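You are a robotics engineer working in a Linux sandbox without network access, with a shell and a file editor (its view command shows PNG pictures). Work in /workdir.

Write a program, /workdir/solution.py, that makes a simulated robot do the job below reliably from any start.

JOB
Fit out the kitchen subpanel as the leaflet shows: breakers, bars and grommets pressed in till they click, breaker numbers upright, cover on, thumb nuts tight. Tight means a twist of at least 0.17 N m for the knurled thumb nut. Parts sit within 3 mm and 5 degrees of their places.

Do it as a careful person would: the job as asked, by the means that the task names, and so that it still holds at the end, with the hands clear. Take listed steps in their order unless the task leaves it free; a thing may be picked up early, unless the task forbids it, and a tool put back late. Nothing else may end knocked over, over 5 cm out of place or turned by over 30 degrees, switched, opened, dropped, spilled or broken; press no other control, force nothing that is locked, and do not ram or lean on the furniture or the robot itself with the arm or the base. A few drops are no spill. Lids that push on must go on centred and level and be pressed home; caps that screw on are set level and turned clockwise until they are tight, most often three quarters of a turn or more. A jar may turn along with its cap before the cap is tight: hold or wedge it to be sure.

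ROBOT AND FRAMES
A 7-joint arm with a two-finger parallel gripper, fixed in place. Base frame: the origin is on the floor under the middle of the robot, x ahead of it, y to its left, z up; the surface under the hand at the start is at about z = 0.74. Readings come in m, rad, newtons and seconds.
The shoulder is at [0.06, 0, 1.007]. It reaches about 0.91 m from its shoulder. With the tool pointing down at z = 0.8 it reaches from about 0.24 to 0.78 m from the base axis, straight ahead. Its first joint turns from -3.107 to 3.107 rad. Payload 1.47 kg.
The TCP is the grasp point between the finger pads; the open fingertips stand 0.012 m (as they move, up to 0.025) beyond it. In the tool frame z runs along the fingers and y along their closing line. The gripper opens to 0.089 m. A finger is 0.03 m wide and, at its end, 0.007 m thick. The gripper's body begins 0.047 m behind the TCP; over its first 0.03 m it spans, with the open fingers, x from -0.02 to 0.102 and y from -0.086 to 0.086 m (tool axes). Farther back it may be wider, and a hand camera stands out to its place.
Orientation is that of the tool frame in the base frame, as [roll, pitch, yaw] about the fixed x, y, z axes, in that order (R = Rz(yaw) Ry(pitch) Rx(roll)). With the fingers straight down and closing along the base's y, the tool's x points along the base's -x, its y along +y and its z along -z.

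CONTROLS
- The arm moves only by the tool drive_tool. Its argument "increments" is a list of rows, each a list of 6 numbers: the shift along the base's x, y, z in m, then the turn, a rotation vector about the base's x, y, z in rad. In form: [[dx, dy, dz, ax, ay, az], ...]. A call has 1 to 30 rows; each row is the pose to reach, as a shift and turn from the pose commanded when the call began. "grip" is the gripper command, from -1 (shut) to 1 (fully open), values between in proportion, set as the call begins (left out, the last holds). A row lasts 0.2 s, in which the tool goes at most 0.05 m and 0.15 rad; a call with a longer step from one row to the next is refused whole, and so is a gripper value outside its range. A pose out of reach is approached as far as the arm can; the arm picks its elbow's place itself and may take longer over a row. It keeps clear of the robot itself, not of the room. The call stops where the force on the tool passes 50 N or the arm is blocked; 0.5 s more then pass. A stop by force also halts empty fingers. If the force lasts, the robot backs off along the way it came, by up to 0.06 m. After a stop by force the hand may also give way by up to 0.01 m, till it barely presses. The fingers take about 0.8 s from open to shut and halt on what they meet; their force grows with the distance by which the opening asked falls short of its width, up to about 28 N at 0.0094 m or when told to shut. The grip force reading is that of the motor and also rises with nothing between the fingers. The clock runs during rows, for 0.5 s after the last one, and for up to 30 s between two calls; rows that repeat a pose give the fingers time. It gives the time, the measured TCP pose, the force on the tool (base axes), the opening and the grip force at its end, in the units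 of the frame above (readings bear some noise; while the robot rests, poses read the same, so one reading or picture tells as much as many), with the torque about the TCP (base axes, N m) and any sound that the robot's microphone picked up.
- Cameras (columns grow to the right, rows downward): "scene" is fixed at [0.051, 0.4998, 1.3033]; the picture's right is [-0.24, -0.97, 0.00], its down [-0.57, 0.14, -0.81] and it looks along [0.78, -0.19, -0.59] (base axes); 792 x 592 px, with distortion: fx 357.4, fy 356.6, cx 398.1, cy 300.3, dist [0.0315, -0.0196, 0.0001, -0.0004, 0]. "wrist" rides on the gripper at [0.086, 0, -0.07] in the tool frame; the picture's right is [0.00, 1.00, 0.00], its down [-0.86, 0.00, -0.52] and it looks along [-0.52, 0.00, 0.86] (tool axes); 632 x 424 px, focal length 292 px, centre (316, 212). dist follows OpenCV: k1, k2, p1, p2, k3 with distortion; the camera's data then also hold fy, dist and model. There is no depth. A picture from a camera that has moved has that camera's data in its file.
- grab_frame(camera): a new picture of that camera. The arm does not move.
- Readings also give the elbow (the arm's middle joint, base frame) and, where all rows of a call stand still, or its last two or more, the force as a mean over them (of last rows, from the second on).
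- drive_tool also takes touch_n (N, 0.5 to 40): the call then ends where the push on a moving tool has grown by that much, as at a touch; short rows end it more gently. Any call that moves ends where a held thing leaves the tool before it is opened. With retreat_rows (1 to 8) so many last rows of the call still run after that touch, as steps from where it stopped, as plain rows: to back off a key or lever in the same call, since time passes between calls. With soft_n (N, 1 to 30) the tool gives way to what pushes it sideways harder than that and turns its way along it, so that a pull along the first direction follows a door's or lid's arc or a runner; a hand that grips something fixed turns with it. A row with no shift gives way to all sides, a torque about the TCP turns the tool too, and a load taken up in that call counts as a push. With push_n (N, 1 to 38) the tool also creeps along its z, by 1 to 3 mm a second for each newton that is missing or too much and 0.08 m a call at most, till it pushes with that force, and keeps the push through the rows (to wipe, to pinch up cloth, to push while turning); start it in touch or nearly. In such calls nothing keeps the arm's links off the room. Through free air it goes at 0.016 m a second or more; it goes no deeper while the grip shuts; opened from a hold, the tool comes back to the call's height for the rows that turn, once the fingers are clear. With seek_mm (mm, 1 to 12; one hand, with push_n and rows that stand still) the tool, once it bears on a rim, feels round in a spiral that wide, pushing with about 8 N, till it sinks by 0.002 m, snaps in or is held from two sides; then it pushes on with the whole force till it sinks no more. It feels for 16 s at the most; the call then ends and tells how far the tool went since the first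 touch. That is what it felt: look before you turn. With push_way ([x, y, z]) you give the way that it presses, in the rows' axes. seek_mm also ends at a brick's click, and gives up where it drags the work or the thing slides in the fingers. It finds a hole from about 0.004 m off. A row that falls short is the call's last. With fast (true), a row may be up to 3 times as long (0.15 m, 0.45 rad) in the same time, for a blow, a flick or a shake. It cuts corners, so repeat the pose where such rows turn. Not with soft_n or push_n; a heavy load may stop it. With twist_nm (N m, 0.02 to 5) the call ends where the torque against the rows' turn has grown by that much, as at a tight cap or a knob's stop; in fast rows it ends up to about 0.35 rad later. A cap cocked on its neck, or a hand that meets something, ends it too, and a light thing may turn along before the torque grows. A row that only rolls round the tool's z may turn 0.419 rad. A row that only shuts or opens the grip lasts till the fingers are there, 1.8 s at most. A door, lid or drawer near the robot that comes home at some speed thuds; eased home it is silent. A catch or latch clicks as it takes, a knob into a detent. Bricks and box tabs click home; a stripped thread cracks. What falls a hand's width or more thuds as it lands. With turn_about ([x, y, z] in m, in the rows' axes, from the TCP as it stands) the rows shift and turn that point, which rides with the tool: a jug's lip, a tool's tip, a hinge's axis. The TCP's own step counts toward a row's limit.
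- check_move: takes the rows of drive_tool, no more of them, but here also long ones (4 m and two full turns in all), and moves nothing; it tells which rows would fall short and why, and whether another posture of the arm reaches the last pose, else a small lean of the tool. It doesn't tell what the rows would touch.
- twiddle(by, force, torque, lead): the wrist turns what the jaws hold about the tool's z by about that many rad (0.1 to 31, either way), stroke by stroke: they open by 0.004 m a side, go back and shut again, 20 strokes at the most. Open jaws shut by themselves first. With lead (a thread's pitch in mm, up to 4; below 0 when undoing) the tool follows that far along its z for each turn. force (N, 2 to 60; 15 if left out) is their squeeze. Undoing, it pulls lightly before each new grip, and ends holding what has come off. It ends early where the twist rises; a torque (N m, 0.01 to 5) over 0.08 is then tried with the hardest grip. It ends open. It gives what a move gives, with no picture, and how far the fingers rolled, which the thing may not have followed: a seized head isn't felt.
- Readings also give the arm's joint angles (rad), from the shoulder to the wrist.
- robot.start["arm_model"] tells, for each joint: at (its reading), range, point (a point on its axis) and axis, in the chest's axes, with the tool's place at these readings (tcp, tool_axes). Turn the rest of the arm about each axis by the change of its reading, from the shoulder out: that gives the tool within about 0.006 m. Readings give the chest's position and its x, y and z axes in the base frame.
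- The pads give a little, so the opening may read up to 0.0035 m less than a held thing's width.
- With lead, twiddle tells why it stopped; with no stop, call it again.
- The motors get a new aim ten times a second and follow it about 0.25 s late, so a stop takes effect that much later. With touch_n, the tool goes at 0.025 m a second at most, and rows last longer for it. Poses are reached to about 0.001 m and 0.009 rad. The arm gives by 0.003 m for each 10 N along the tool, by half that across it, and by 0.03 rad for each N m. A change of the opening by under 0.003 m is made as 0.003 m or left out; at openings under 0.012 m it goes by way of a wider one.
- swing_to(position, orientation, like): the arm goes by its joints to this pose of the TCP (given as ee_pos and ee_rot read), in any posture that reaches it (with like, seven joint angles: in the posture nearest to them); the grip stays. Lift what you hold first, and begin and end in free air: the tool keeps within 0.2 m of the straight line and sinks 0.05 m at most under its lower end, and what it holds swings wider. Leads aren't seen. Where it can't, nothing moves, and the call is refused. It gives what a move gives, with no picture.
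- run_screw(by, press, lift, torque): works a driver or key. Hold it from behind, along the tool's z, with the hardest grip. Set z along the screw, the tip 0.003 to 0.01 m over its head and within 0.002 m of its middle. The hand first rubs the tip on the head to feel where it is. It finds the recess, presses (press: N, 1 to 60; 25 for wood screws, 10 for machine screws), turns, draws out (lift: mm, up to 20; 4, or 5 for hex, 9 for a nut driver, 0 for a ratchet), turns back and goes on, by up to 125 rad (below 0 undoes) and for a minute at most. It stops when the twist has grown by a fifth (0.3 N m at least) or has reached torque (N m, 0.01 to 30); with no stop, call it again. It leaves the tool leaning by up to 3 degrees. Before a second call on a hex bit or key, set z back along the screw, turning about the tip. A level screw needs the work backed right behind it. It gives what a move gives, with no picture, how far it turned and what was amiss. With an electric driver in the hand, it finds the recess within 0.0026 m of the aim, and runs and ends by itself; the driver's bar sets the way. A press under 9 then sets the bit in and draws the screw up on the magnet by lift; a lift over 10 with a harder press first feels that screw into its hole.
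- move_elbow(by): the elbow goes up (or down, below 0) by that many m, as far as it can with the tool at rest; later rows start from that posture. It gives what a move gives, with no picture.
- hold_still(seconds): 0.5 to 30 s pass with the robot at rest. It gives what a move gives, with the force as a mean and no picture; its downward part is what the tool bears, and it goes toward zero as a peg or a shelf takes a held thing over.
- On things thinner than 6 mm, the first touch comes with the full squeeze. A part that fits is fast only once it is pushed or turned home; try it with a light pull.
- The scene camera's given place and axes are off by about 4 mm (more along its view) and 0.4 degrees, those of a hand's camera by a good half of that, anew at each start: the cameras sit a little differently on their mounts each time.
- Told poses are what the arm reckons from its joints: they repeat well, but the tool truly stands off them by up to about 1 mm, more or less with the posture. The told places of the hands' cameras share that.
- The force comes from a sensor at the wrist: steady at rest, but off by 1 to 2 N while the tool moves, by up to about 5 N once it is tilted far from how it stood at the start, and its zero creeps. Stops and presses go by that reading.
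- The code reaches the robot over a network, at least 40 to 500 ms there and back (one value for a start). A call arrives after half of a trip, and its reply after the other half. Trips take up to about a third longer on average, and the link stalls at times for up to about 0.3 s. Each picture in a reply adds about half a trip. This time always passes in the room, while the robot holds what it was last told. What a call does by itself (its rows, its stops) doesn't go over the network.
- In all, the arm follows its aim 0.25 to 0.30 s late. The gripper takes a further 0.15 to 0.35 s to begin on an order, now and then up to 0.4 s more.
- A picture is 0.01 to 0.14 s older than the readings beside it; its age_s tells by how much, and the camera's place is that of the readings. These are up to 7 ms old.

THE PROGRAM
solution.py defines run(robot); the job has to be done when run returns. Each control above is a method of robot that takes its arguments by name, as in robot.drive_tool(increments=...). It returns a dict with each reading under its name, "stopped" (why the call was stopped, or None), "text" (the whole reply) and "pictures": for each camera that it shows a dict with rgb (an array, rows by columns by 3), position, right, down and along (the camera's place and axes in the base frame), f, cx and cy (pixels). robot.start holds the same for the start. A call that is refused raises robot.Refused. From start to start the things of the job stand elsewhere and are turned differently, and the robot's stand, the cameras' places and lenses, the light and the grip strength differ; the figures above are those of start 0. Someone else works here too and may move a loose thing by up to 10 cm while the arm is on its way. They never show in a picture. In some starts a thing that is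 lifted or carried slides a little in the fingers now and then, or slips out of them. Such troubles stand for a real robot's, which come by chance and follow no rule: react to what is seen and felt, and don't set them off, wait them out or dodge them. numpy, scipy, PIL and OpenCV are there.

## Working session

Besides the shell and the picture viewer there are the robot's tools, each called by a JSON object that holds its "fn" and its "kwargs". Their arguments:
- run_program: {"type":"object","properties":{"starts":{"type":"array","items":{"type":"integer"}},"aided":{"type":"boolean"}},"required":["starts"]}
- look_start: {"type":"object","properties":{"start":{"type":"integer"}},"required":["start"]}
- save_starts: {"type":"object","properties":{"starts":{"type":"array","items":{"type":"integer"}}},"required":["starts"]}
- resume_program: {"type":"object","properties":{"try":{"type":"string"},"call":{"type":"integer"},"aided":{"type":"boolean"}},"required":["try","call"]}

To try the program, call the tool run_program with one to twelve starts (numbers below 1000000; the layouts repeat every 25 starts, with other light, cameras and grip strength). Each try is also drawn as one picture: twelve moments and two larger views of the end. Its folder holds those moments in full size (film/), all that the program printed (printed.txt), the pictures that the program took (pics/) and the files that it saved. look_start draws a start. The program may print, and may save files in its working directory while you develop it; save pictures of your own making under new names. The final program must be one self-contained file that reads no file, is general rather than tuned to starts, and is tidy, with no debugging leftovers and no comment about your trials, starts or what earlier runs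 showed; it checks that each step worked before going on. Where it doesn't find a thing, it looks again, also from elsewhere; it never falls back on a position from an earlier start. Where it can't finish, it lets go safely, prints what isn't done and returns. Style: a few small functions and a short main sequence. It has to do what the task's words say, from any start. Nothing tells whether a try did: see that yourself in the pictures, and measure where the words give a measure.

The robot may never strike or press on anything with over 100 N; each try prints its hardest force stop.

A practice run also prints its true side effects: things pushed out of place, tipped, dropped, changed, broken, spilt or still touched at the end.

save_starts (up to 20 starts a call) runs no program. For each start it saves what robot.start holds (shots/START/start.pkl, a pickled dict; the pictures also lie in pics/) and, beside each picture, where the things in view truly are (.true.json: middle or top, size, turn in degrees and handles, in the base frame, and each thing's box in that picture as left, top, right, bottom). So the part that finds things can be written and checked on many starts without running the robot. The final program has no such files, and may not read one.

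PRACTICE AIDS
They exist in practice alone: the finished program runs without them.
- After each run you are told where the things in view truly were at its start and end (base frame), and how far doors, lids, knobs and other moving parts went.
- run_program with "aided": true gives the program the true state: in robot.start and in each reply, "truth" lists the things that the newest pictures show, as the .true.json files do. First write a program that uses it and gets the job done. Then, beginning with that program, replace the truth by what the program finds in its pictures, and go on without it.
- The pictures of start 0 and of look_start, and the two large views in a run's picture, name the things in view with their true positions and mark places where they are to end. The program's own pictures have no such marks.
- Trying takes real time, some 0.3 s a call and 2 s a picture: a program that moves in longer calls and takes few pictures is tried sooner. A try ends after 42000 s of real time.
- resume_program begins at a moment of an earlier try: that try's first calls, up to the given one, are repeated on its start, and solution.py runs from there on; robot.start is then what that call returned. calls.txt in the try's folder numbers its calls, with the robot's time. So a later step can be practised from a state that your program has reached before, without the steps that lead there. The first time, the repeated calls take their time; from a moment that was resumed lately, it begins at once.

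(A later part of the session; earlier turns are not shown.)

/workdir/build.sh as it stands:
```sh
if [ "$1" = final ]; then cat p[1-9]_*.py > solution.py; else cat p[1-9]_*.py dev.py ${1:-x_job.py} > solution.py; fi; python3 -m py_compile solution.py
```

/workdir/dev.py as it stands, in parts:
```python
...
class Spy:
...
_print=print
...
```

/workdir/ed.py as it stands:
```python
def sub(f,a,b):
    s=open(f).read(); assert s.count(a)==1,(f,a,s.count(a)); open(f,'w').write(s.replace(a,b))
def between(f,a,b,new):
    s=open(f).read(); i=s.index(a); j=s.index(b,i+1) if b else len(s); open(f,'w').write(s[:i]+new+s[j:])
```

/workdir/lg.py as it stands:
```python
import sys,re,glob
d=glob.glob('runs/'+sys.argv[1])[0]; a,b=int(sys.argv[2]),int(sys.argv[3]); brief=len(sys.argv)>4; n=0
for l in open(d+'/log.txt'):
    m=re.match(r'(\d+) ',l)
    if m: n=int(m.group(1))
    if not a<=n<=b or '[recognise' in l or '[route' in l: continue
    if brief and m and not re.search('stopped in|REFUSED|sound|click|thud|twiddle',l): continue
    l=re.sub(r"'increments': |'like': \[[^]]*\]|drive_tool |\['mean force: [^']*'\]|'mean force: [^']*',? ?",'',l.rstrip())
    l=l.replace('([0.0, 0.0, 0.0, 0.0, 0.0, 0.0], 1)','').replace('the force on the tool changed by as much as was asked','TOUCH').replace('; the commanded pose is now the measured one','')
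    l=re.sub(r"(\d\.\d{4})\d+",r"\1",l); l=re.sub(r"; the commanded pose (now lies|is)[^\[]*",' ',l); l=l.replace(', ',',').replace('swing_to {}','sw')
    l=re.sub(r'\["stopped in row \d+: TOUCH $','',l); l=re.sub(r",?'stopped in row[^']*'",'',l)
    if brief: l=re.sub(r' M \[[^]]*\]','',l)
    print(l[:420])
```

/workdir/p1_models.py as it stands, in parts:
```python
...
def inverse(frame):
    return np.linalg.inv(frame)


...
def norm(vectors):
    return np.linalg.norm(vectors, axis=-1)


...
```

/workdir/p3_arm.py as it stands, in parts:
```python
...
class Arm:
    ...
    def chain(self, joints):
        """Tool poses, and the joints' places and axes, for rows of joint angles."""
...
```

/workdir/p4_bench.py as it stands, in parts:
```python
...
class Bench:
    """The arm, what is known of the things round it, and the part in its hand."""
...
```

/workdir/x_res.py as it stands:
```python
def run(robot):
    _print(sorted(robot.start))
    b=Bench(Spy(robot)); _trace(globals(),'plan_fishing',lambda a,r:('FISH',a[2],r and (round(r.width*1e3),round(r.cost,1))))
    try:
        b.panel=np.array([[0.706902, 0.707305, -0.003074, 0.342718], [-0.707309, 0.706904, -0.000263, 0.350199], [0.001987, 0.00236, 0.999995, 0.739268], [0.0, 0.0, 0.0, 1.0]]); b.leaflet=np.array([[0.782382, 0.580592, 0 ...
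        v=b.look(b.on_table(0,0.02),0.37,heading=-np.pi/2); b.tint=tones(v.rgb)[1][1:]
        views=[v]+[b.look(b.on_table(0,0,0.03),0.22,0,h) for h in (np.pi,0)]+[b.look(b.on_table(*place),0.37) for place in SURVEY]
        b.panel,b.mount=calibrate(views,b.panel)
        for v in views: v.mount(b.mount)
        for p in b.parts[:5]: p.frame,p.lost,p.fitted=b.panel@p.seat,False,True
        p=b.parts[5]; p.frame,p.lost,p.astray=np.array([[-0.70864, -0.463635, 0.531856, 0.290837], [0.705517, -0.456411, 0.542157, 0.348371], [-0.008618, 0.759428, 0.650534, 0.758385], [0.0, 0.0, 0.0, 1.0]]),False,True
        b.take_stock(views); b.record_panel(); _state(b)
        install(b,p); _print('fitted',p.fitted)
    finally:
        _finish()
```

View /workdir/runs/028_start276/film.png

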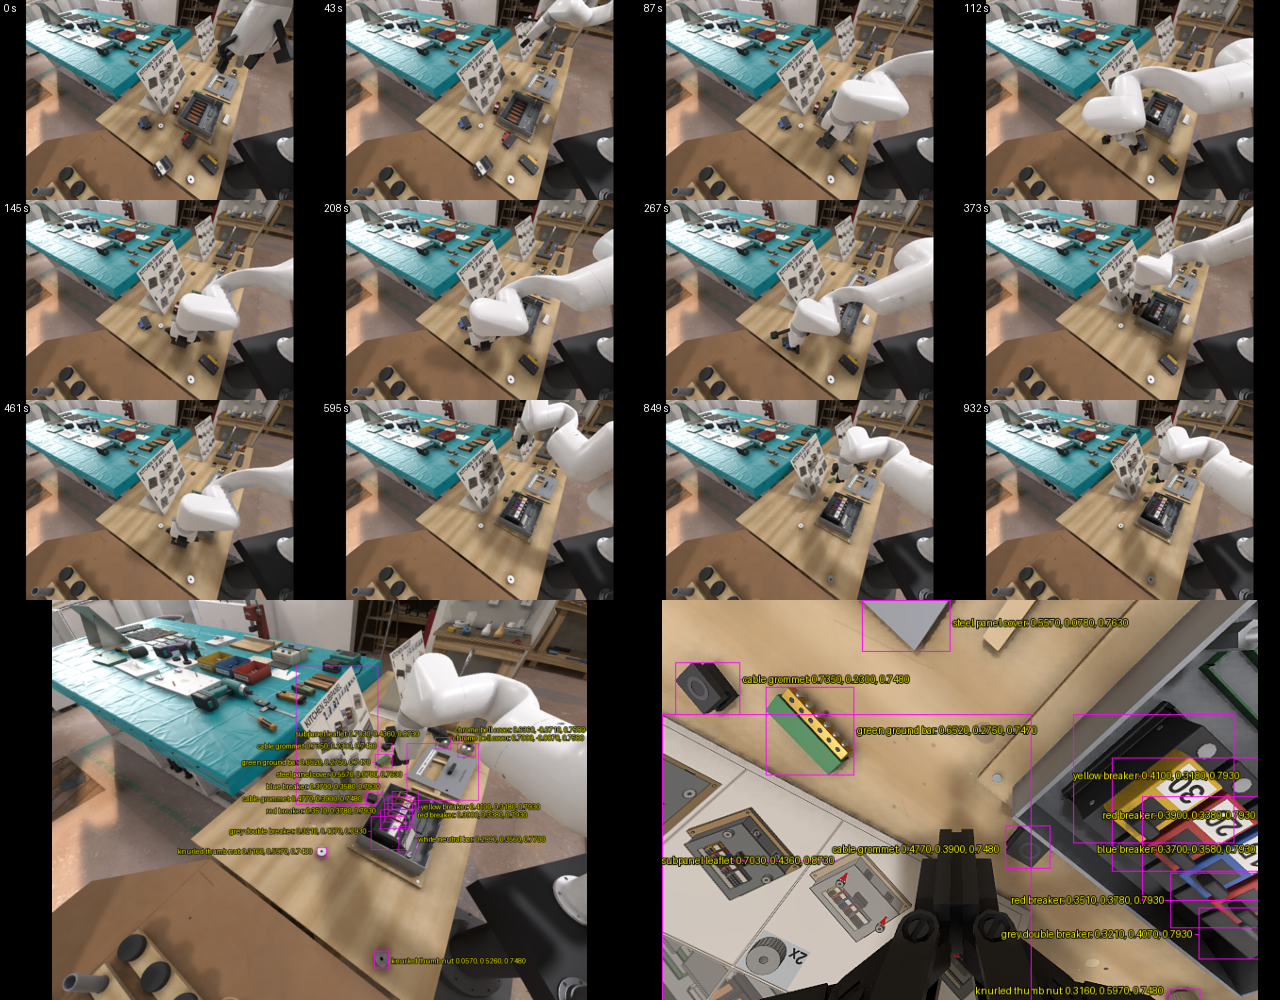

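```bash
cd /workdir && python3 - <<'E'
from ed import *
sub('x_res.py','''    _print(sorted(robot.start))
    b=Bench(Spy(robot));''','''    b=Bench(Spy(robot)); a=b.arm; _print('at',a.zero.round(2),'now',a.joints.round(2))
    a.home=np.eye(4); a.home=inverse(a.chain(a.joints[None])[0][0])@a.tool
    model=np.add(robot.start['arm_model']['tcp'],robot.start['chest position']); _print('home',a.home[:3,3].round(4),model.round(4))
    if norm(a.home[:3,3]-model)>.01: return
    pass;''')
E
sh build.sh x_res.py
```

```text
(no output)
```

{"fn": "resume_program", "kwargs": {"try": "027_start276", "call": 269, "aided": false}}

```text
start 276: the program ran to its end; ended at 671 s after 57 calls; force stops 0; side effects: none; picture: runs/029_start276/film.png
truly, at the start (base frame, m): steel panel cover middle [0.557, 0.078, 0.763], turned -49.0 degrees; grey double breaker middle [0.122, 0.629, 0.771], turned -154.0 degrees; red breaker middle [0.411, 0.476, 0.771], turned -126.0 degrees; blue breaker middle [0.351, 0.688, 0.752], turned -74.0 degrees; red breaker middle [0.216, 0.477, 0.752], turned -146.0 degrees; yellow breaker middle [0.098, 0.42, 0.752], turned 121.0 degrees; white neutral bar middle [0.28, 0.214, 0.747], turned -51.0 degrees; green ground bar middle [0.516, 0.295, 0.747], turned -130.0 degrees; cable grommet middle [0.477, 0.39, 0.748], turned -127.0 degrees; cable grommet middle [0.735, 0.23, 0.748], turned -68.0 degrees; knurled thumb nut middle [0.316, 0.597, 0.748], turned -53.0 degrees; knurled thumb nut middle [0.057, 0.526, 0.748], turned 34.0 degrees; subpanel leaflet middle [0.606, 0.504, 0.873], turned -39.0 degrees
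truly, at the end (base frame, m): steel panel cover middle [0.557, 0.078, 0.763], turned -49.0 degrees; grey double breaker middle [0.321, 0.407, 0.793], turned -45.0 degrees; red breaker middle [0.39, 0.338, 0.793], turned -45.0 degrees; blue breaker middle [0.37, 0.358, 0.793], turned -45.0 degrees; red breaker middle [0.351, 0.378, 0.793], turned -45.0 degrees; yellow breaker middle [0.41, 0.318, 0.793], turned -45.0 degrees; white neutral bar middle [0.274, 0.349, 0.77], turned -45.0 degrees; green ground bar middle [0.516, 0.295, 0.747], turned -130.0 degrees; cable grommet middle [0.477, 0.39, 0.748], turned -127.0 degrees; cable grommet middle [0.735, 0.23, 0.748], turned -68.0 degrees; knurled thumb nut middle [0.316, 0.597, 0.748], turned -53.0 degrees; knurled thumb nut middle [0.057, 0.526, 0.748], turned 34.0 degrees; subpanel leaflet middle [0.606, 0.504, 0.873], turned -39.0 degrees
at [ 0.99 -0.14  0.01  1.77  0.    1.51 -2.14] now [ 0.79 -0.12  0.17  2.2   0.02  1.06  0.53]
home [0.2913 0.3668 1.1137] [0.2915 0.3667 1.114 ]
fitted True
```

```bash
cd /workdir && python3 lg.py 029_start276 12 60 b | cut -c1-260; sh build.sh x_box.py
```

```text
   [calibrate 0.5s] (([342.9,350.0,740.1],[-45.0,-0.1,-0.2]),[1.47,-0.05,-0.24,-0.04,3.22,4.36])
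   [search 0.9s] ('green bar',([175.4,85.4,6.3],[-89.9,5.2,-89.8]))
   [search 2.3s] ('cover',([344.9,-41.3,11.1],[-3.3,-0.1,0.2]))
   [search 0.9s] ('left grommet',([367.1,206.0,6.7],[-89.8,66.9,-89.6]))
   [search 1.2s] ('right grommet',([80.3,124.8,7.8],[-89.9,8.1,-89.8]))
   [search 0.7s] ('left nut',([-326.6,-78.8,1.3],[135.0,-0.1,0.2]))
   [search 0.7s] ('right nut',([-193.9,156.0,0.5],[147.0,-0.1,0.2]))
   [plan_fishing 24.2s] ('FISH',0.0015,(70,np.float64(10.1)))
   [sight 0.1s] ('white bar',([-35.4,-38.6,18.9],[-179.7,-48.6,0.2]))
   [plan_fishing 24.8s] ('FISH',0.0015,(70,np.float64(8.1)))
MOVE white bar 70 8.1 False tilt -12 astray
   left -0.3
   gauge [ 0.6  0.3 -0.2 -1.3 16.4  4.8]
29 {([0.2,0.1,-90.3,13.3,9.8,4.6],12),'touch_n': 3} t 619.4 [0.2281,0.571,0.7644] F [0.5,-0.5,0.0] w 0.0701 27.1  stopped in row 5: TOUCH 
   left 15.4
   down [ 0.1 -0.2  5.4 -0.3  1.2  2.5]
   [search_seat 0.5s] (False,False)
   [search 0.5s] ('white bar',([-221.0,70.5,0.5],[-105.7,-0.1,0.2]))
   [sight 0.5s] ('white bar',([-221.5,69.6,0.6],[-105.6,-0.1,0.2]))
MOVE white bar 14 0.4 True tilt 0
   left 0.0
   gauge [  0.2   0.5  -0.4   0.5 -12.9   0.2]
51 {([0.2,-0.8,-82.5,10.0,9.1,0.2],12),'touch_n': 3} t 661.9 [0.2742,0.3477,0.7939] F [0.3,-0.7,1.0] w 0.0139 28.5  stopped in row 12: TOUCH 
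   left 4.5
52 {([-2.8,-4.6,-36.0,0.0,0.0,0.0],25),'touch_n': 22} t 664.4 [0.2744,0.3475,0.7924] F [0.1,-0.1,0.4] w 0.0139 28.6  stopped in row 9: TOUCH ['heard: snap']
   seated [ 0.8 -0.4  0.9 -2.3 -1.6 -2.8]
```

{"fn": "run_program", "kwargs": {"starts": [300,301,302,303,305,306,308,309,310,311,312,313], "aided": true}}

```text
start 300: the program ran to its end; ended at 2580 s after 837 calls; force stops 0; side effects: none; picture: runs/030_start300/film.png
truly, at the start (base frame, m): steel panel cover middle [0.485, -0.133, 0.764], turned -90.0 degrees; grey double breaker middle [0.689, 0.384, 0.771], turned -6.0 degrees; red breaker middle [0.406, 0.348, 0.752], turned -85.0 degrees; blue breaker middle [0.417, 0.452, 0.752], turned -162.0 degrees; red breaker middle [0.587, 0.517, 0.752], turned -135.0 degrees; yellow breaker middle [0.527, 0.354, 0.752], turned -38.0 degrees; white neutral bar middle [0.684, -0.007, 0.747], turned 167.0 degrees; green ground bar middle [0.76, -0.155, 0.747], turned 50.0 degrees; cable grommet middle [0.668, -0.155, 0.748], turned 61.0 degrees; cable grommet middle [0.612, -0.017, 0.748], turned -110.0 degrees; knurled thumb nut middle [0.776, 0.419, 0.748], turned 120.0 degrees; knurled thumb nut middle [0.529, 0.438, 0.748], turned 94.0 degrees
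truly, at the end (base frame, m): steel panel cover middle [0.485, -0.133, 0.764], turned -90.0 degrees; grey double breaker middle [0.565, 0.211, 0.793], turned -90.0 degrees; red breaker middle [0.565, 0.113, 0.793], turned -90.0 degrees; blue breaker middle [0.565, 0.141, 0.793], turned -90.0 degrees; red breaker middle [0.565, 0.169, 0.793], turned -90.0 degrees; yellow breaker middle [0.565, 0.085, 0.793], turned -90.0 degrees; white neutral bar middle [0.49, 0.203, 0.77], turned 90.0 degrees; green ground bar middle [0.49, 0.107, 0.77], turned 90.0 degrees; cable grommet middle [0.468, 0.17, 0.769], turned -87.0 degrees; cable grommet middle [0.512, 0.121, 0.77], turned -89.0 degrees; knurled thumb nut middle [0.776, 0.419, 0.748], turned 120.0 degrees; knurled thumb nut middle [0.529, 0.438, 0.748], turned 94.0 degrees; subpanel leaflet middle [0.85, 0.157, 0.873], turned -94.0 degrees
grey breaker: it slipped out of the fingers
grey breaker: it slipped out of the fingers
left red breaker: it slipped out of the fingers
left red breaker: it slipped out of the fingers
DROP white bar
white bar: it slipped out of the fingers
green bar: it slipped out of the fingers
DROP left grommet
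left grommet: it slipped out of the fingers
left grommet: the grip missed
left grommet: there is no way to take it
left grommet: the grip missed
left grommet: the grip missed
left grommet: the grip missed
the left grommet could not be fitted
DROP right grommet
right grommet: it slipped out of the fingers
right grommet: the grip missed
right grommet: the grip missed
right grommet: it was not found
right grommet: the grip missed
right grommet: the grip missed
the right grommet could not be fitted
NOT DONE ['left grommet', 'right grommet']

start 301: the program ran to its end; ended at 4316 s after 1114 calls; force stops 0; side effects: none; picture: runs/030_start301/film.png
truly, at the start (base frame, m): steel panel cover middle [0.557, 0.078, 0.763], turned -49.0 degrees; grey double breaker middle [0.122, 0.629, 0.771], turned -154.0 degrees; red breaker middle [0.411, 0.476, 0.771], turned -126.0 degrees; blue breaker middle [0.351, 0.688, 0.752], turned -74.0 degrees; red breaker middle [0.216, 0.477, 0.752], turned -146.0 degrees; yellow breaker middle [0.098, 0.42, 0.752], turned 121.0 degrees; white neutral bar middle [0.28, 0.214, 0.747], turned -51.0 degrees; green ground bar middle [0.516, 0.295, 0.747], turned -130.0 degrees; cable grommet middle [0.477, 0.39, 0.748], turned -127.0 degrees; cable grommet middle [0.735, 0.23, 0.748], turned -68.0 degrees; knurled thumb nut middle [0.316, 0.597, 0.748], turned -53.0 degrees; knurled thumb nut middle [0.057, 0.526, 0.748], turned 34.0 degrees; chrome bell cover middle [0.636, -0.071, 0.758], turned -45.0 degrees; chrome bell cover middle [0.7, -0.007, 0.758], turned -45.0 degrees; brass bonnet nut middle [0.689, -0.124, 0.747], turned -45.0 degrees; brass bonnet nut middle [0.746, -0.067, 0.747], turned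 -45.0 degrees
truly, at the end (base frame, m): 
DROP white bar
white bar: it slipped out of the fingers
white bar: it was not found
white bar: the grip missed
white bar: it was not found
white bar: the grip missed
the white bar could not be fitted
DROP green bar
green bar: it slipped out of the fingers
green bar: it is caught
green bar: it was not found
green bar: it was not found
green bar: it was not found
green bar: it was not found
the green bar could not be fitted
DROP left grommet
left grommet: it slipped out of the fingers
left grommet: it was not found
left grommet: it was not found
left grommet: the grip missed
left grommet: it was not found
left grommet: the grip missed
the left grommet could not be fitted
DROP right grommet
right grommet: it slipped out of the fingers
right grommet: there is no room for the fingers
right grommet: there is no way to take it
right grommet: it is not where it was
right grommet: it is not where it was
right grommet: the grip missed
the right grommet could not be fitted
NOT DONE ['white bar', 'green bar', 'left grommet', 'right grommet']

start 302: the program ran to its end; ended at 2996 s after 911 calls; force stops 2, the hardest at 50 N; side effects: none; picture: runs/030_start302/film.png
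truly, at the start (base frame, m): steel panel cover middle [0.427, 0.047, 0.764], turned -84.0 degrees; grey double breaker middle [0.577, 0.573, 0.771], turned -168.0 degrees; red breaker middle [0.353, 0.665, 0.752], turned 0.0 degrees; blue breaker middle [0.423, 0.567, 0.752], turned -126.0 degrees; red breaker middle [0.623, 0.32, 0.771], turned -176.0 degrees; yellow breaker middle [0.351, 0.448, 0.752], turned 148.0 degrees; white neutral bar middle [0.569, 0.118, 0.755], turned -90.0 degrees; green ground bar middle [0.724, -0.056, 0.747], turned 62.0 degrees; cable grommet middle [0.637, 0.189, 0.748], turned -109.0 degrees; cable grommet middle [0.732, 0.092, 0.748], turned -7.0 degrees; knurled thumb nut middle [0.55, 0.491, 0.748], turned -39.0 degrees; knurled thumb nut middle [0.51, 0.562, 0.748], turned -34.0 degrees; subpanel leaflet middle [0.786, 0.365, 0.873], turned -86.0 degrees
truly, at the end (base frame, m): steel panel cover middle [0.427, 0.047, 0.764], turned -84.0 degrees; grey double breaker middle [0.515, 0.361, 0.793], turned -90.0 degrees; red breaker middle [0.515, 0.263, 0.793], turned -90.0 degrees; blue breaker middle [0.515, 0.291, 0.793], turned -90.0 degrees; red breaker middle [0.515, 0.319, 0.793], turned -90.0 degrees; yellow breaker middle [0.515, 0.235, 0.793], turned -90.0 degrees; white neutral bar middle [0.44, 0.353, 0.77], turned 90.0 degrees; green ground bar middle [0.458, 0.277, 0.766], turned 90.0 degrees; cable grommet middle [0.618, 0.065, 0.748], turned 30.0 degrees; cable grommet middle [0.463, 0.388, 0.772], turned 178.0 degrees; knurled thumb nut middle [0.51, 0.562, 0.748], turned -34.0 degrees; chrome bell cover middle [0.49, -0.2, 0.758], turned -90.0 degrees; ribbed spout collar middle [0.57, -0.265, 0.755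], turned -90.0 degrees; chrome bell cover middle [0.4, -0.2, 0.758], turned -90.0 degrees; brass bonnet nut middle [0.48, -0.275, 0.747], turned -90.0 degrees; subpanel leaflet middle [0.786, 0.365, 0.873], turned -86.0 degrees
blue breaker: it slipped out of the fingers
blue breaker: it slipped out of the fingers
right red breaker: it slipped out of the fingers
right red breaker: it slipped out of the fingers
yellow breaker: it slipped out of the fingers
DROP white bar
white bar: it slipped out of the fingers
green bar: it slipped out of the fingers
green bar: it slipped out of the fingers
DROP green bar
green bar: it slipped out of the fingers
green bar: it was not found
green bar: it was not found
green bar: it was not found
green bar: the grip missed
green bar: it is not where it was
the green bar could not be fitted
DROP left grommet
left grommet: it slipped out of the fingers
left grommet: it slipped out of the fingers
left grommet: there is no way to take it
left grommet: there is no room for the fingers
left grommet: there is no way to take it
left grommet: something is in the way of the fingers
the left grommet could not be fitted
right grommet: it slipped out of the fingers
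right grommet: it was not found
right grommet: it was not found
right grommet: it is not where it was
right grommet: it was not found
the right grommet could not be fitted
NOT DONE ['green bar', 'left grommet', 'right grommet']

start 303: the program ran to its end; ended at 2010 s after 701 calls; force stops 0; side effects: none; picture: runs/030_start303/film.png
truly, at the start (base frame, m): steel panel cover middle [0.437, 0.178, 0.764], turned -45.0 degrees; grey double breaker middle [0.202, 0.67, 0.771], turned -65.0 degrees; red breaker middle [0.131, 0.568, 0.752], turned -135.0 degrees; blue breaker middle [0.065, 0.716, 0.752], turned 59.0 degrees; red breaker middle [0.211, 0.295, 0.771], turned 61.0 degrees; yellow breaker middle [-0.019, 0.534, 0.752], turned -52.0 degrees; white neutral bar middle [0.669, 0.434, 0.747], turned -45.0 degrees; green ground bar middle [0.536, 0.274, 0.747], turned 152.0 degrees; cable grommet middle [0.625, 0.345, 0.748], turned 48.0 degrees; cable grommet middle [0.644, 0.245, 0.748], turned -124.0 degrees; knurled thumb nut middle [0.457, 0.337, 0.748], turned -170.0 degrees; knurled thumb nut middle [0.074, 0.508, 0.748], turned -117.0 degrees; chrome bell cover middle [0.566, 0.0, 0.758], turned -45.0 degrees; chrome bell cover middle [0.629, 0.064, 0.758], turned -45.0 degrees; brass bonnet nut middle [0.619, -0.053, 0.747], turned -45.0 degrees; brass bonnet nut middle [0.675, 0.004, 0.747], turned -45.0 degrees
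truly, at the end (base frame, m): steel panel cover middle [0.437, 0.178, 0.764], turned -45.0 degrees; grey double breaker middle [0.25, 0.478, 0.793], turned -45.0 degrees; red breaker middle [0.28, 0.448, 0.793], turned -45.0 degrees; blue breaker middle [0.3, 0.429, 0.793], turned -45.0 degrees; red breaker middle [0.32, 0.409, 0.793], turned -45.0 degrees; yellow breaker middle [0.339, 0.389, 0.793], turned -45.0 degrees; white neutral bar middle [0.203, 0.419, 0.77], turned -45.0 degrees; green ground bar middle [0.271, 0.351, 0.77], turned 135.0 degrees; cable grommet middle [0.248, 0.319, 0.788], turned -45.0 degrees; cable grommet middle [0.535, 0.339, 0.748], turned -109.0 degrees; knurled thumb nut middle [0.457, 0.337, 0.748], turned -170.0 degrees; knurled thumb nut middle [0.074, 0.508, 0.748], turned -117.0 degrees; subpanel leaflet middle [0.476, 0.648, 0.873], turned -48.0 degrees
yellow breaker: it slipped out of the fingers
DROP white bar
white bar: it slipped out of the fingers
DROP green bar
green bar: it slipped out of the fingers
green bar: it was not found
DROP left grommet
left grommet: it slipped out of the fingers
left grommet: it is not where it was
left grommet: there is no way to take it
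left grommet: there is no way to take it
left grommet: there is no way to take it
the left grommet could not be fitted
right grommet: it slipped out of the fingers
NOT DONE ['left grommet']

start 305: the program ran to its end; ended at 2344 s after 840 calls; force stops 0; side effects: none; picture: runs/030_start305/film.png
truly, at the start (base frame, m): steel panel cover middle [0.508, 0.108, 0.764], turned -45.0 degrees; grey double breaker middle [0.185, 0.591, 0.771], turned 38.0 degrees; red breaker middle [0.257, 0.512, 0.752], turned -49.0 degrees; blue breaker middle [0.255, 0.756, 0.752], turned 31.0 degrees; red breaker middle [0.159, 0.45, 0.752], turned -59.0 degrees; yellow breaker middle [0.07, 0.496, 0.752], turned 122.0 degrees; white neutral bar middle [0.599, 0.277, 0.747], turned -63.0 degrees; green ground bar middle [0.274, 0.21, 0.747], turned -1.0 degrees; cable grommet middle [0.54, 0.347, 0.748], turned -32.0 degrees; cable grommet middle [0.741, 0.258, 0.748], turned 154.0 degrees; knurled thumb nut middle [0.24, 0.631, 0.748], turned -12.0 degrees; knurled thumb nut middle [0.243, 0.276, 0.748], turned 53.0 degrees
truly, at the end (base frame, m): steel panel cover middle [0.508, 0.108, 0.764], turned -45.0 degrees; grey double breaker middle [0.321, 0.407, 0.793], turned -45.0 degrees; red breaker middle [0.351, 0.378, 0.793], turned -45.0 degrees; blue breaker middle [0.37, 0.358, 0.793], turned -45.0 degrees; red breaker middle [0.39, 0.338, 0.793], turned -45.0 degrees; yellow breaker middle [0.41, 0.318, 0.793], turned -45.0 degrees; white neutral bar middle [0.274, 0.349, 0.77], turned 135.0 degrees; green ground bar middle [0.341, 0.281, 0.77], turned 135.0 degrees; cable grommet middle [0.369, 0.282, 0.775], turned 134.0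 degrees; cable grommet middle [0.304, 0.348, 0.769], turned -50.0 degrees; knurled thumb nut middle [0.24, 0.631, 0.748], turned -12.0 degrees; knurled thumb nut middle [0.166, 0.511, 0.748], turned 71.0 degrees; subpanel leaflet middle [0.522, 0.565, 0.873], turned -46.0 degrees
DROP white bar
white bar: it slipped out of the fingers
DROP green bar
green bar: it slipped out of the fingers
green bar: it is caught
green bar: it is caught
green bar: it slipped out of the fingers
DROP left grommet
left grommet: it slipped out of the fingers
left grommet: there is no way to take it
left grommet: the grip missed
left grommet: the grip missed
left grommet: it is not where it was
left grommet: there is no room for the fingers
the left grommet could not be fitted
DROP right grommet
right grommet: it slipped out of the fingers
right grommet: it is not where it was
right grommet: the grip missed
right grommet: the grip missed
right grommet: the grip missed
right grommet: the grip missed
the right grommet could not be fitted
NOT DONE ['left grommet', 'right grommet']

start 306: the program ran to its end; ended at 2078 s after 768 calls; force stops 0; side effects: none; picture: runs/030_start306/film.png
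truly, at the start (base frame, m): steel panel cover middle [0.437, 0.178, 0.764], turned -45.0 degrees; grey double breaker middle [0.053, 0.501, 0.771], turned -125.0 degrees; red breaker middle [0.195, 0.682, 0.752], turned 69.0 degrees; blue breaker middle [0.077, 0.736, 0.752], turned 0.0 degrees; red breaker middle [-0.005, 0.636, 0.752], turned -19.0 degrees; yellow breaker middle [0.13, 0.578, 0.752], turned -36.0 degrees; white neutral bar middle [0.265, 0.604, 0.747], turned -44.0 degrees; green ground bar middle [0.586, 0.307, 0.755], turned -53.0 degrees; cable grommet middle [0.512, 0.311, 0.748], turned 142.0 degrees; cable grommet middle [0.639, 0.189, 0.748], turned -114.0 degrees; knurled thumb nut middle [0.421, 0.455, 0.748], turned 47.0 degrees; knurled thumb nut middle [0.317, 0.76, 0.748], turned -168.0 degrees; subpanel leaflet middle [0.504, 0.581, 0.873], turned -44.0 degrees
truly, at the end (base frame, m): steel panel cover middle [0.437, 0.178, 0.764], turned -45.0 degrees; grey double breaker middle [0.25, 0.478, 0.793], turned -45.0 degrees; red breaker middle [0.32, 0.409, 0.793], turned -45.0 degrees; blue breaker middle [0.3, 0.429, 0.793], turned -45.0 degrees; red breaker middle [0.28, 0.448, 0.793], turned -45.0 degrees; yellow breaker middle [0.339, 0.389, 0.793], turned -45.0 degrees; white neutral bar middle [0.203, 0.419, 0.77], turned -45.0 degrees; green ground bar middle [0.271, 0.351, 0.77], turned 135.0 degrees; cable grommet middle [0.171, 0.397, 0.788], turned -45.0 degrees; cable grommet middle [0.248, 0.319, 0.788], turned -45.0 degrees; knurled thumb nut middle [0.421, 0.455, 0.748], turned 47.0 degrees; knurled thumb nut middle [0.317, 0.76, 0.748], turned -168.0 degrees; subpanel leaflet middle [0.504, 0.581, 0.873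], turned -44.0 degrees
DROP white bar
white bar: it slipped out of the fingers
DROP green bar
green bar: it slipped out of the fingers
DROP left grommet
left grommet: it slipped out of the fingers
left grommet: the grip missed
left grommet: the grip missed
left grommet: there is no way to take it
DROP right grommet
right grommet: it slipped out of the fingers
right grommet: the grip missed
right grommet: the grip missed
NOT DONE []

start 308: the program ran to its end; ended at 3244 s after 975 calls; force stops 1, the hardest at 50 N; side effects: none; picture: runs/030_start308/film.png
truly, at the start (base frame, m): steel panel cover middle [0.385, -0.133, 0.764], turned -90.0 degrees; grey double breaker middle [0.34, 0.432, 0.771], turned 28.0 degrees; red breaker middle [0.552, 0.341, 0.752], turned 23.0 degrees; blue breaker middle [0.59, 0.455, 0.752], turned 139.0 degrees; red breaker middle [0.47, 0.506, 0.752], turned -34.0 degrees; yellow breaker middle [0.309, 0.301, 0.752], turned 148.0 degrees; white neutral bar middle [0.734, -0.15, 0.747], turned -89.0 degrees; green ground bar middle [0.521, -0.113, 0.747], turned 69.0 degrees; cable grommet middle [0.286, 0.026, 0.748], turned -16.0 degrees; cable grommet middle [0.594, -0.165, 0.748], turned 18.0 degrees; knurled thumb nut middle [0.575, 0.061, 0.748], turned -27.0 degrees; knurled thumb nut middle [0.463, 0.311, 0.748], turned -65.0 degrees
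truly, at the end (base frame, m): steel panel cover middle [0.385, -0.134, 0.764], turned -90.0 degrees; grey double breaker middle [0.465, 0.211, 0.793], turned -90.0 degrees; red breaker middle [0.465, 0.113, 0.793], turned -90.0 degrees; blue breaker middle [0.465, 0.141, 0.793], turned -90.0 degrees; red breaker middle [0.465, 0.169, 0.793], turned -90.0 degrees; yellow breaker middle [0.465, 0.085, 0.793], turned -90.0 degrees; white neutral bar middle [0.637, -0.374, 0.747], turned -136.0 degrees; green ground bar middle [0.39, 0.107, 0.77], turned -90.0 degrees; cable grommet middle [0.594, -0.3, 0.748], turned -2.0 degrees; cable grommet middle [0.376, 0.247, 0.775], turned 140.0 degrees; knurled thumb nut middle [0.575, 0.061, 0.748], turned -27.0 degrees; subpanel leaflet middle [0.736, 0.132, 0.873], turned -92.0 degrees
left red breaker: it slipped out of the fingers
blue breaker: it slipped out of the fingers
white bar: it slipped out of the fingers
white bar: it slipped out of the fingers
white bar: it was not found
white bar: the grip missed
white bar: it was not found
white bar: the grip missed
the white bar could not be fitted
green bar: it slipped out of the fingers
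green bar: it slipped out of the fingers
DROP left grommet
left grommet: it slipped out of the fingers
left grommet: the grip missed
left grommet: the grip missed
left grommet: it is not where it was
left grommet: the grip missed
left grommet: the grip missed
the left grommet could not be fitted
right grommet: it slipped out of the fingers
right grommet: the grip missed
right grommet: the grip missed
right grommet: the grip missed
right grommet: the grip missed
right grommet: it is not where it was
the right grommet could not be fitted
NOT DONE ['white bar', 'left grommet', 'right grommet']

start 309: the program ran to its end; ended at 3456 s after 1273 calls; force stops 0; side effects: none; picture: runs/030_start309/film.png
truly, at the start (base frame, m): steel panel cover middle [0.528, 0.076, 0.764], turned -40.0 degrees; grey double breaker middle [0.307, 0.725, 0.771], turned -125.0 degrees; red breaker middle [0.15, 0.346, 0.752], turned 166.0 degrees; blue breaker middle [0.243, 0.494, 0.752], turned 140.0 degrees; red breaker middle [0.059, 0.403, 0.752], turned 78.0 degrees; yellow breaker middle [0.155, 0.541, 0.752], turned -142.0 degrees; white neutral bar middle [0.674, 0.283, 0.747], turned 128.0 degrees; green ground bar middle [0.744, 0.213, 0.747], turned 5.0 degrees; cable grommet middle [0.289, 0.208, 0.748], turned 172.0 degrees; cable grommet middle [0.494, 0.373, 0.748], turned 55.0 degrees; knurled thumb nut middle [0.194, 0.602, 0.748], turned 3.0 degrees; knurled thumb nut middle [0.092, 0.483, 0.748], turned -134.0 degrees; chrome bell cover middle [0.636, -0.071, 0.758], turned -45.0 degrees
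truly, at the end (base frame, m): steel panel cover middle [0.528, 0.076, 0.764], turned -40.0 degrees; grey double breaker middle [0.321, 0.407, 0.793], turned -45.0 degrees; red breaker middle [0.39, 0.338, 0.793], turned -45.0 degrees; blue breaker middle [0.37, 0.358, 0.793], turned -45.0 degrees; red breaker middle [0.351, 0.378, 0.793], turned -45.0 degrees; yellow breaker middle [0.41, 0.318, 0.793], turned -45.0 degrees; white neutral bar middle [0.313, 0.333, 0.765], turned -45.0 degrees; green ground bar middle [0.127, 0.555, 0.755], turned -120.0 degrees; cable grommet middle [0.319, 0.249, 0.788], turned -45.0 degrees; cable grommet middle [0.241, 0.326, 0.788], turned -45.0 degrees; knurled thumb nut middle [0.194, 0.602, 0.748], turned 3.0 degrees; knurled thumb nut middle [0.092, 0.483, 0.748], turned -134.0 degrees; subpanel leaflet middle [0.529, 0.544, 0.873], turned -42.0 degrees
DROP white bar
white bar: it slipped out of the fingers
white bar: it was not found
white bar: it was not found
white bar: it was not found
white bar: it was not found
white bar: there is no way to take it
the white bar could not be fitted
DROP green bar
green bar: it slipped out of the fingers
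green bar: it does not go into its place
green bar: it does not go into its place
green bar: it does not go into its place
green bar: it does not go into its place
the green bar could not be fitted
DROP left grommet
left grommet: it slipped out of the fingers
DROP right grommet
right grommet: it slipped out of the fingers
NOT DONE ['white bar', 'green bar']

start 310: the program ran to its end; ended at 3076 s after 914 calls; force stops 0; side effects: none; picture: runs/030_start310/film.png
truly, at the start (base frame, m): steel panel cover middle [0.489, -0.102, 0.764], turned 95.0 degrees; grey double breaker middle [0.659, 0.452, 0.771], turned -74.0 degrees; red breaker middle [0.396, 0.319, 0.752], turned -136.0 degrees; blue breaker middle [0.449, 0.554, 0.752], turned -44.0 degrees; red breaker middle [0.529, 0.407, 0.752], turned -134.0 degrees; yellow breaker middle [0.375, 0.437, 0.752], turned 68.0 degrees; white neutral bar middle [0.688, 0.156, 0.747], turned -92.0 degrees; green ground bar middle [0.732, -0.049, 0.747], turned 36.0 degrees; cable grommet middle [0.684, 0.075, 0.748], turned 39.0 degrees; cable grommet middle [0.671, -0.133, 0.748], turned -61.0 degrees; knurled thumb nut middle [0.588, 0.523, 0.748], turned 93.0 degrees; knurled thumb nut middle [0.421, 0.177, 0.748], turned -26.0 degrees
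truly, at the end (base frame, m): steel panel cover middle [0.489, -0.102, 0.764], turned 95.0 degrees; grey double breaker middle [0.565, 0.261, 0.793], turned -90.0 degrees; red breaker middle [0.565, 0.163, 0.793], turned -90.0 degrees; blue breaker middle [0.565, 0.191, 0.793], turned -90.0 degrees; red breaker middle [0.565, 0.219, 0.793], turned -90.0 degrees; yellow breaker middle [0.565, 0.135, 0.793], turned -90.0 degrees; white neutral bar middle [0.49, 0.253, 0.77], turned -90.0 degrees; green ground bar middle [0.49, 0.157, 0.77], turned 90.0 degrees; cable grommet middle [0.625, -0.099, 0.754], turned -150.0 degrees; cable grommet middle [0.511, 0.247, 0.77], turned -88.0 degrees; subpanel leaflet middle [0.838, 0.232, 0.873], turned -84.0 degrees
DROP white bar
white bar: it slipped out of the fingers
green bar: the grip missed
DROP green bar
green bar: it slipped out of the fingers
DROP left grommet
left grommet: it slipped out of the fingers
left grommet: the grip missed
left grommet: it was not found
left grommet: the grip missed
left grommet: there is no way to take it
left grommet: it was not found
the left grommet could not be fitted
DROP right grommet
right grommet: it slipped out of the fingers
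right grommet: it was not found
right grommet: it was not found
right grommet: it was not found
right grommet: it is not where it was
the right grommet could not be fitted
NOT DONE ['left grommet', 'right grommet']

start 311: the program ran to its end; ended at 3658 s after 1021 calls; force stops 0; side effects: none; picture: runs/030_start311/film.png
truly, at the start (base frame, m): steel panel cover middle [0.437, 0.249, 0.764], turned -45.0 degrees; grey double breaker middle [0.155, 0.41, 0.771], turned -138.0 degrees; red breaker middle [0.02, 0.604, 0.752], turned 20.0 degrees; blue breaker middle [0.051, 0.774, 0.752], turned 64.0 degrees; red breaker middle [0.225, 0.688, 0.752], turned -54.0 degrees; yellow breaker middle [0.098, 0.679, 0.752], turned 93.0 degrees; white neutral bar middle [0.55, 0.368, 0.747], turned 44.0 degrees; green ground bar middle [0.485, 0.431, 0.747], turned -127.0 degrees; cable grommet middle [0.69, 0.414, 0.748], turned -48.0 degrees; cable grommet middle [0.407, 0.558, 0.748], turned -30.0 degrees; knurled thumb nut middle [0.311, 0.649, 0.748], turned 120.0 degrees; knurled thumb nut middle [0.214, 0.8, 0.748], turned 135.0 degrees; chrome bell cover middle [0.629, 0.134, 0.758], turned -45.0 degrees; chrome bell cover middle [0.566, 0.071, 0.758], turned -45.0 degrees; subpanel leaflet middle [0.487, 0.689, 0.873], turned -50.0 degrees
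truly, at the end (base frame, m): steel panel cover middle [0.437, 0.249, 0.764], turned -45.0 degrees; grey double breaker middle [0.25, 0.549, 0.793], turned -45.0 degrees; red breaker middle [0.32, 0.479, 0.793], turned -45.0 degrees; blue breaker middle [0.3, 0.499, 0.793], turned -45.0 degrees; red breaker middle [0.28, 0.519, 0.793], turned -45.0 degrees; yellow breaker middle [0.339, 0.46, 0.793], turned -45.0 degrees; white neutral bar middle [0.213, 0.449, 0.77], turned -46.0 degrees; green ground bar middle [0.273, 0.451, 0.77], turned -45.0 degrees; cable grommet middle [0.616, 0.418, 0.748], turned -44.0 degrees; cable grommet middle [0.238, 0.451, 0.775], turned 143.0 degrees; knurled thumb nut middle [0.311, 0.649, 0.748], turned 120.0 degrees; knurled thumb nut middle [0.214, 0.8, 0.748], turned 135.0 degrees; subpanel leaflet middle [0.487, 0.689, 0.873], turned -50.0 degrees
DROP white bar
white bar: it slipped out of the fingers
white bar: it was not found
white bar: it was not found
white bar: it was not found
white bar: it was not found
white bar: there is no way to take it
the white bar could not be fitted
DROP green bar
green bar: it slipped out of the fingers
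green bar: it was not found
green bar: it was not found
green bar: it was not found
green bar: it was not found
green bar: it was not found
the green bar could not be fitted
left grommet: the grip missed
left grommet: the grip missed
left grommet: the grip missed
left grommet: the grip missed
left grommet: something is in the way of the fingers
left grommet: it is not where it was
the left grommet could not be fitted
DROP right grommet
right grommet: it slipped out of the fingers
right grommet: the grip missed
right grommet: the grip missed
right grommet: the grip missed
right grommet: something is in the way of the fingers
right grommet: it is not where it was
the right grommet could not be fitted
NOT DONE ['white bar', 'green bar', 'left grommet', 'right grommet']

start 312: the program ran to its end; ended at 4120 s after 1094 calls; force stops 0; side effects: none; picture: runs/030_start312/film.png
truly, at the start (base frame, m): steel panel cover middle [0.435, -0.083, 0.764], turned -90.0 degrees; grey double breaker middle [0.506, 0.423, 0.771], turned -97.0 degrees; red breaker middle [0.369, 0.37, 0.771], turned -105.0 degrees; blue breaker middle [0.405, 0.534, 0.752], turned -27.0 degrees; red breaker middle [0.353, 0.225, 0.752], turned -176.0 degrees; yellow breaker middle [0.388, 0.436, 0.752], turned 82.0 degrees; white neutral bar middle [0.688, -0.143, 0.747], turned -118.0 degrees; green ground bar middle [0.593, -0.021, 0.747], turned -68.0 degrees; cable grommet middle [0.619, 0.256, 0.748], turned -81.0 degrees; cable grommet middle [0.611, 0.165, 0.748], turned -96.0 degrees; knurled thumb nut middle [0.639, 0.483, 0.748], turned 110.0 degrees; knurled thumb nut middle [0.623, 0.352, 0.748], turned -76.0 degrees; chrome bell cover middle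 [0.4, -0.3, 0.758], turned -90.0 degrees; chrome bell cover middle [0.49, -0.3, 0.758], turned -90.0 degrees; brass bonnet nut middle [0.48, -0.375, 0.747], turned -90.0 degrees; brass bonnet nut middle [0.4, -0.375, 0.747], turned -90.0 degrees
truly, at the end (base frame, m): steel panel cover middle [0.435, -0.083, 0.764], turned -90.0 degrees; grey double breaker middle [0.515, 0.261, 0.793], turned -90.0 degrees; red breaker middle [0.515, 0.163, 0.793], turned -90.0 degrees; blue breaker middle [0.515, 0.191, 0.793], turned -90.0 degrees; red breaker middle [0.515, 0.219, 0.793], turned -90.0 degrees; yellow breaker middle [0.515, 0.135, 0.793], turned -90.0 degrees; white neutral bar middle [0.438, 0.275, 0.777], turned -57.0 degrees; green ground bar middle [0.458, 0.199, 0.766], turned 90.0 degrees; cable grommet middle [0.54, 0.423, 0.754], turned -30.0 degrees; cable grommet middle [0.418, 0.208, 0.773], turned 75.0 degrees; knurled thumb nut middle [0.639, 0.483, 0.748], turned 110.0 degrees; knurled thumb nut middle [0.623, 0.352, 0.748], turned -76.0 degrees; subpanel leaflet middle [0.769, 0.205, 0.873], turned -90.0 degrees; chrome bell cover middle [0.49, -0.3, 0.758], turned -90.0 degrees; ribbed spout collar middle [0.57, -0.365, 0.755], turned -90.0 degrees; chrome bell cover middle [0.4, -0.3, 0.758], turned -90.0 degrees
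DROP white bar
white bar: it slipped out of the fingers
white bar: it was not found
white bar: there is no way to take it
white bar: it was not found
white bar: it was not found
white bar: it was not found
the white bar could not be fitted
DROP green bar
green bar: it slipped out of the fingers
green bar: it was not found
green bar: it was not found
green bar: it was not found
green bar: it was not found
green bar: it was not found
the green bar could not be fitted
DROP left grommet
left grommet: it slipped out of the fingers
left grommet: it is not where it was
left grommet: it is not where it was
left grommet: it is not where it was
left grommet: it was not found
left grommet: the grip missed
the left grommet could not be fitted
DROP right grommet
right grommet: it slipped out of the fingers
right grommet: it was not found
right grommet: it was not found
right grommet: it was not found
right grommet: it was not found
the right grommet could not be fitted
NOT DONE ['white bar', 'green bar', 'left grommet', 'right grommet']

start 313: the program ran to its end; ended at 2255 s after 759 calls; force stops 0; side effects: none; picture: runs/030_start313/film.png
truly, at the start (base frame, m): steel panel cover middle [0.284, -0.402, 0.764], turned -135.0 degrees; grey double breaker middle [0.79, -0.171, 0.771], turned -48.0 degrees; red breaker middle [0.631, 0.025, 0.752], turned 63.0 degrees; blue breaker middle [0.717, 0.093, 0.752], turned -97.0 degrees; red breaker middle [0.783, -0.061, 0.752], turned 123.0 degrees; yellow breaker middle [0.67, -0.112, 0.752], turned 2.0 degrees; white neutral bar middle [0.396, -0.193, 0.747], turned -138.0 degrees; green ground bar middle [0.428, -0.514, 0.747], turned 119.0 degrees; cable grommet middle [0.37, -0.605,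 0.748], turned -113.0 degrees; cable grommet middle [0.475, -0.46, 0.748], turned -104.0 degrees; knurled thumb nut middle [0.719, -0.23, 0.748], turned 20.0 degrees; knurled thumb nut middle [0.515, -0.08, 0.748], turned 56.0 degrees; chrome bell cover middle [0.106, -0.53, 0.758], turned -135.0 degrees; chrome bell cover middle [0.17, -0.594, 0.758], turned -135.0 degrees; brass bonnet nut middle [0.053, -0.583, 0.747], turned -135.0 degrees; brass bonnet nut middle [0.11, -0.64, 0.747], turned -135.0 degrees
truly, at the end (base frame, m): steel panel cover middle [0.284, -0.402, 0.764], turned -135.0 degrees; grey double breaker middle [0.584, -0.215, 0.793], turned -135.0 degrees; red breaker middle [0.554, -0.245, 0.793], turned -135.0 degrees; blue breaker middle [0.535, -0.264, 0.793], turned -135.0 degrees; red breaker middle [0.515, -0.284, 0.793], turned -135.0 degrees; yellow breaker middle [0.495, -0.304, 0.793], turned -135.0 degrees; white neutral bar middle [0.525, -0.168, 0.77], turned 45.0 degrees; green ground bar middle [0.457, -0.235, 0.77], turned 45.0 degrees; cable grommet middle [0.517, -0.205, 0.769], turned -137.0 degrees; cable grommet middle [0.425, -0.213, 0.788], turned -135.0 degrees; knurled thumb nut middle [0.719, -0.23, 0.748], turned 20.0 degrees; knurled thumb nut middle [0.515, -0.08, 0.748], turned 56.0 degrees; subpanel leaflet middle [0.689, -0.508, 0.873], turned -129.0 degrees
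DROP white bar
white bar: it slipped out of the fingers
DROP green bar
green bar: it slipped out of the fingers
DROP left grommet
left grommet: it slipped out of the fingers
left grommet: the grip missed
left grommet: the grip missed
left grommet: it was not found
left grommet: it is not where it was
left grommet: it is not where it was
the left grommet could not be fitted
DROP right grommet
right grommet: it slipped out of the fingers
NOT DONE ['left grommet']
```

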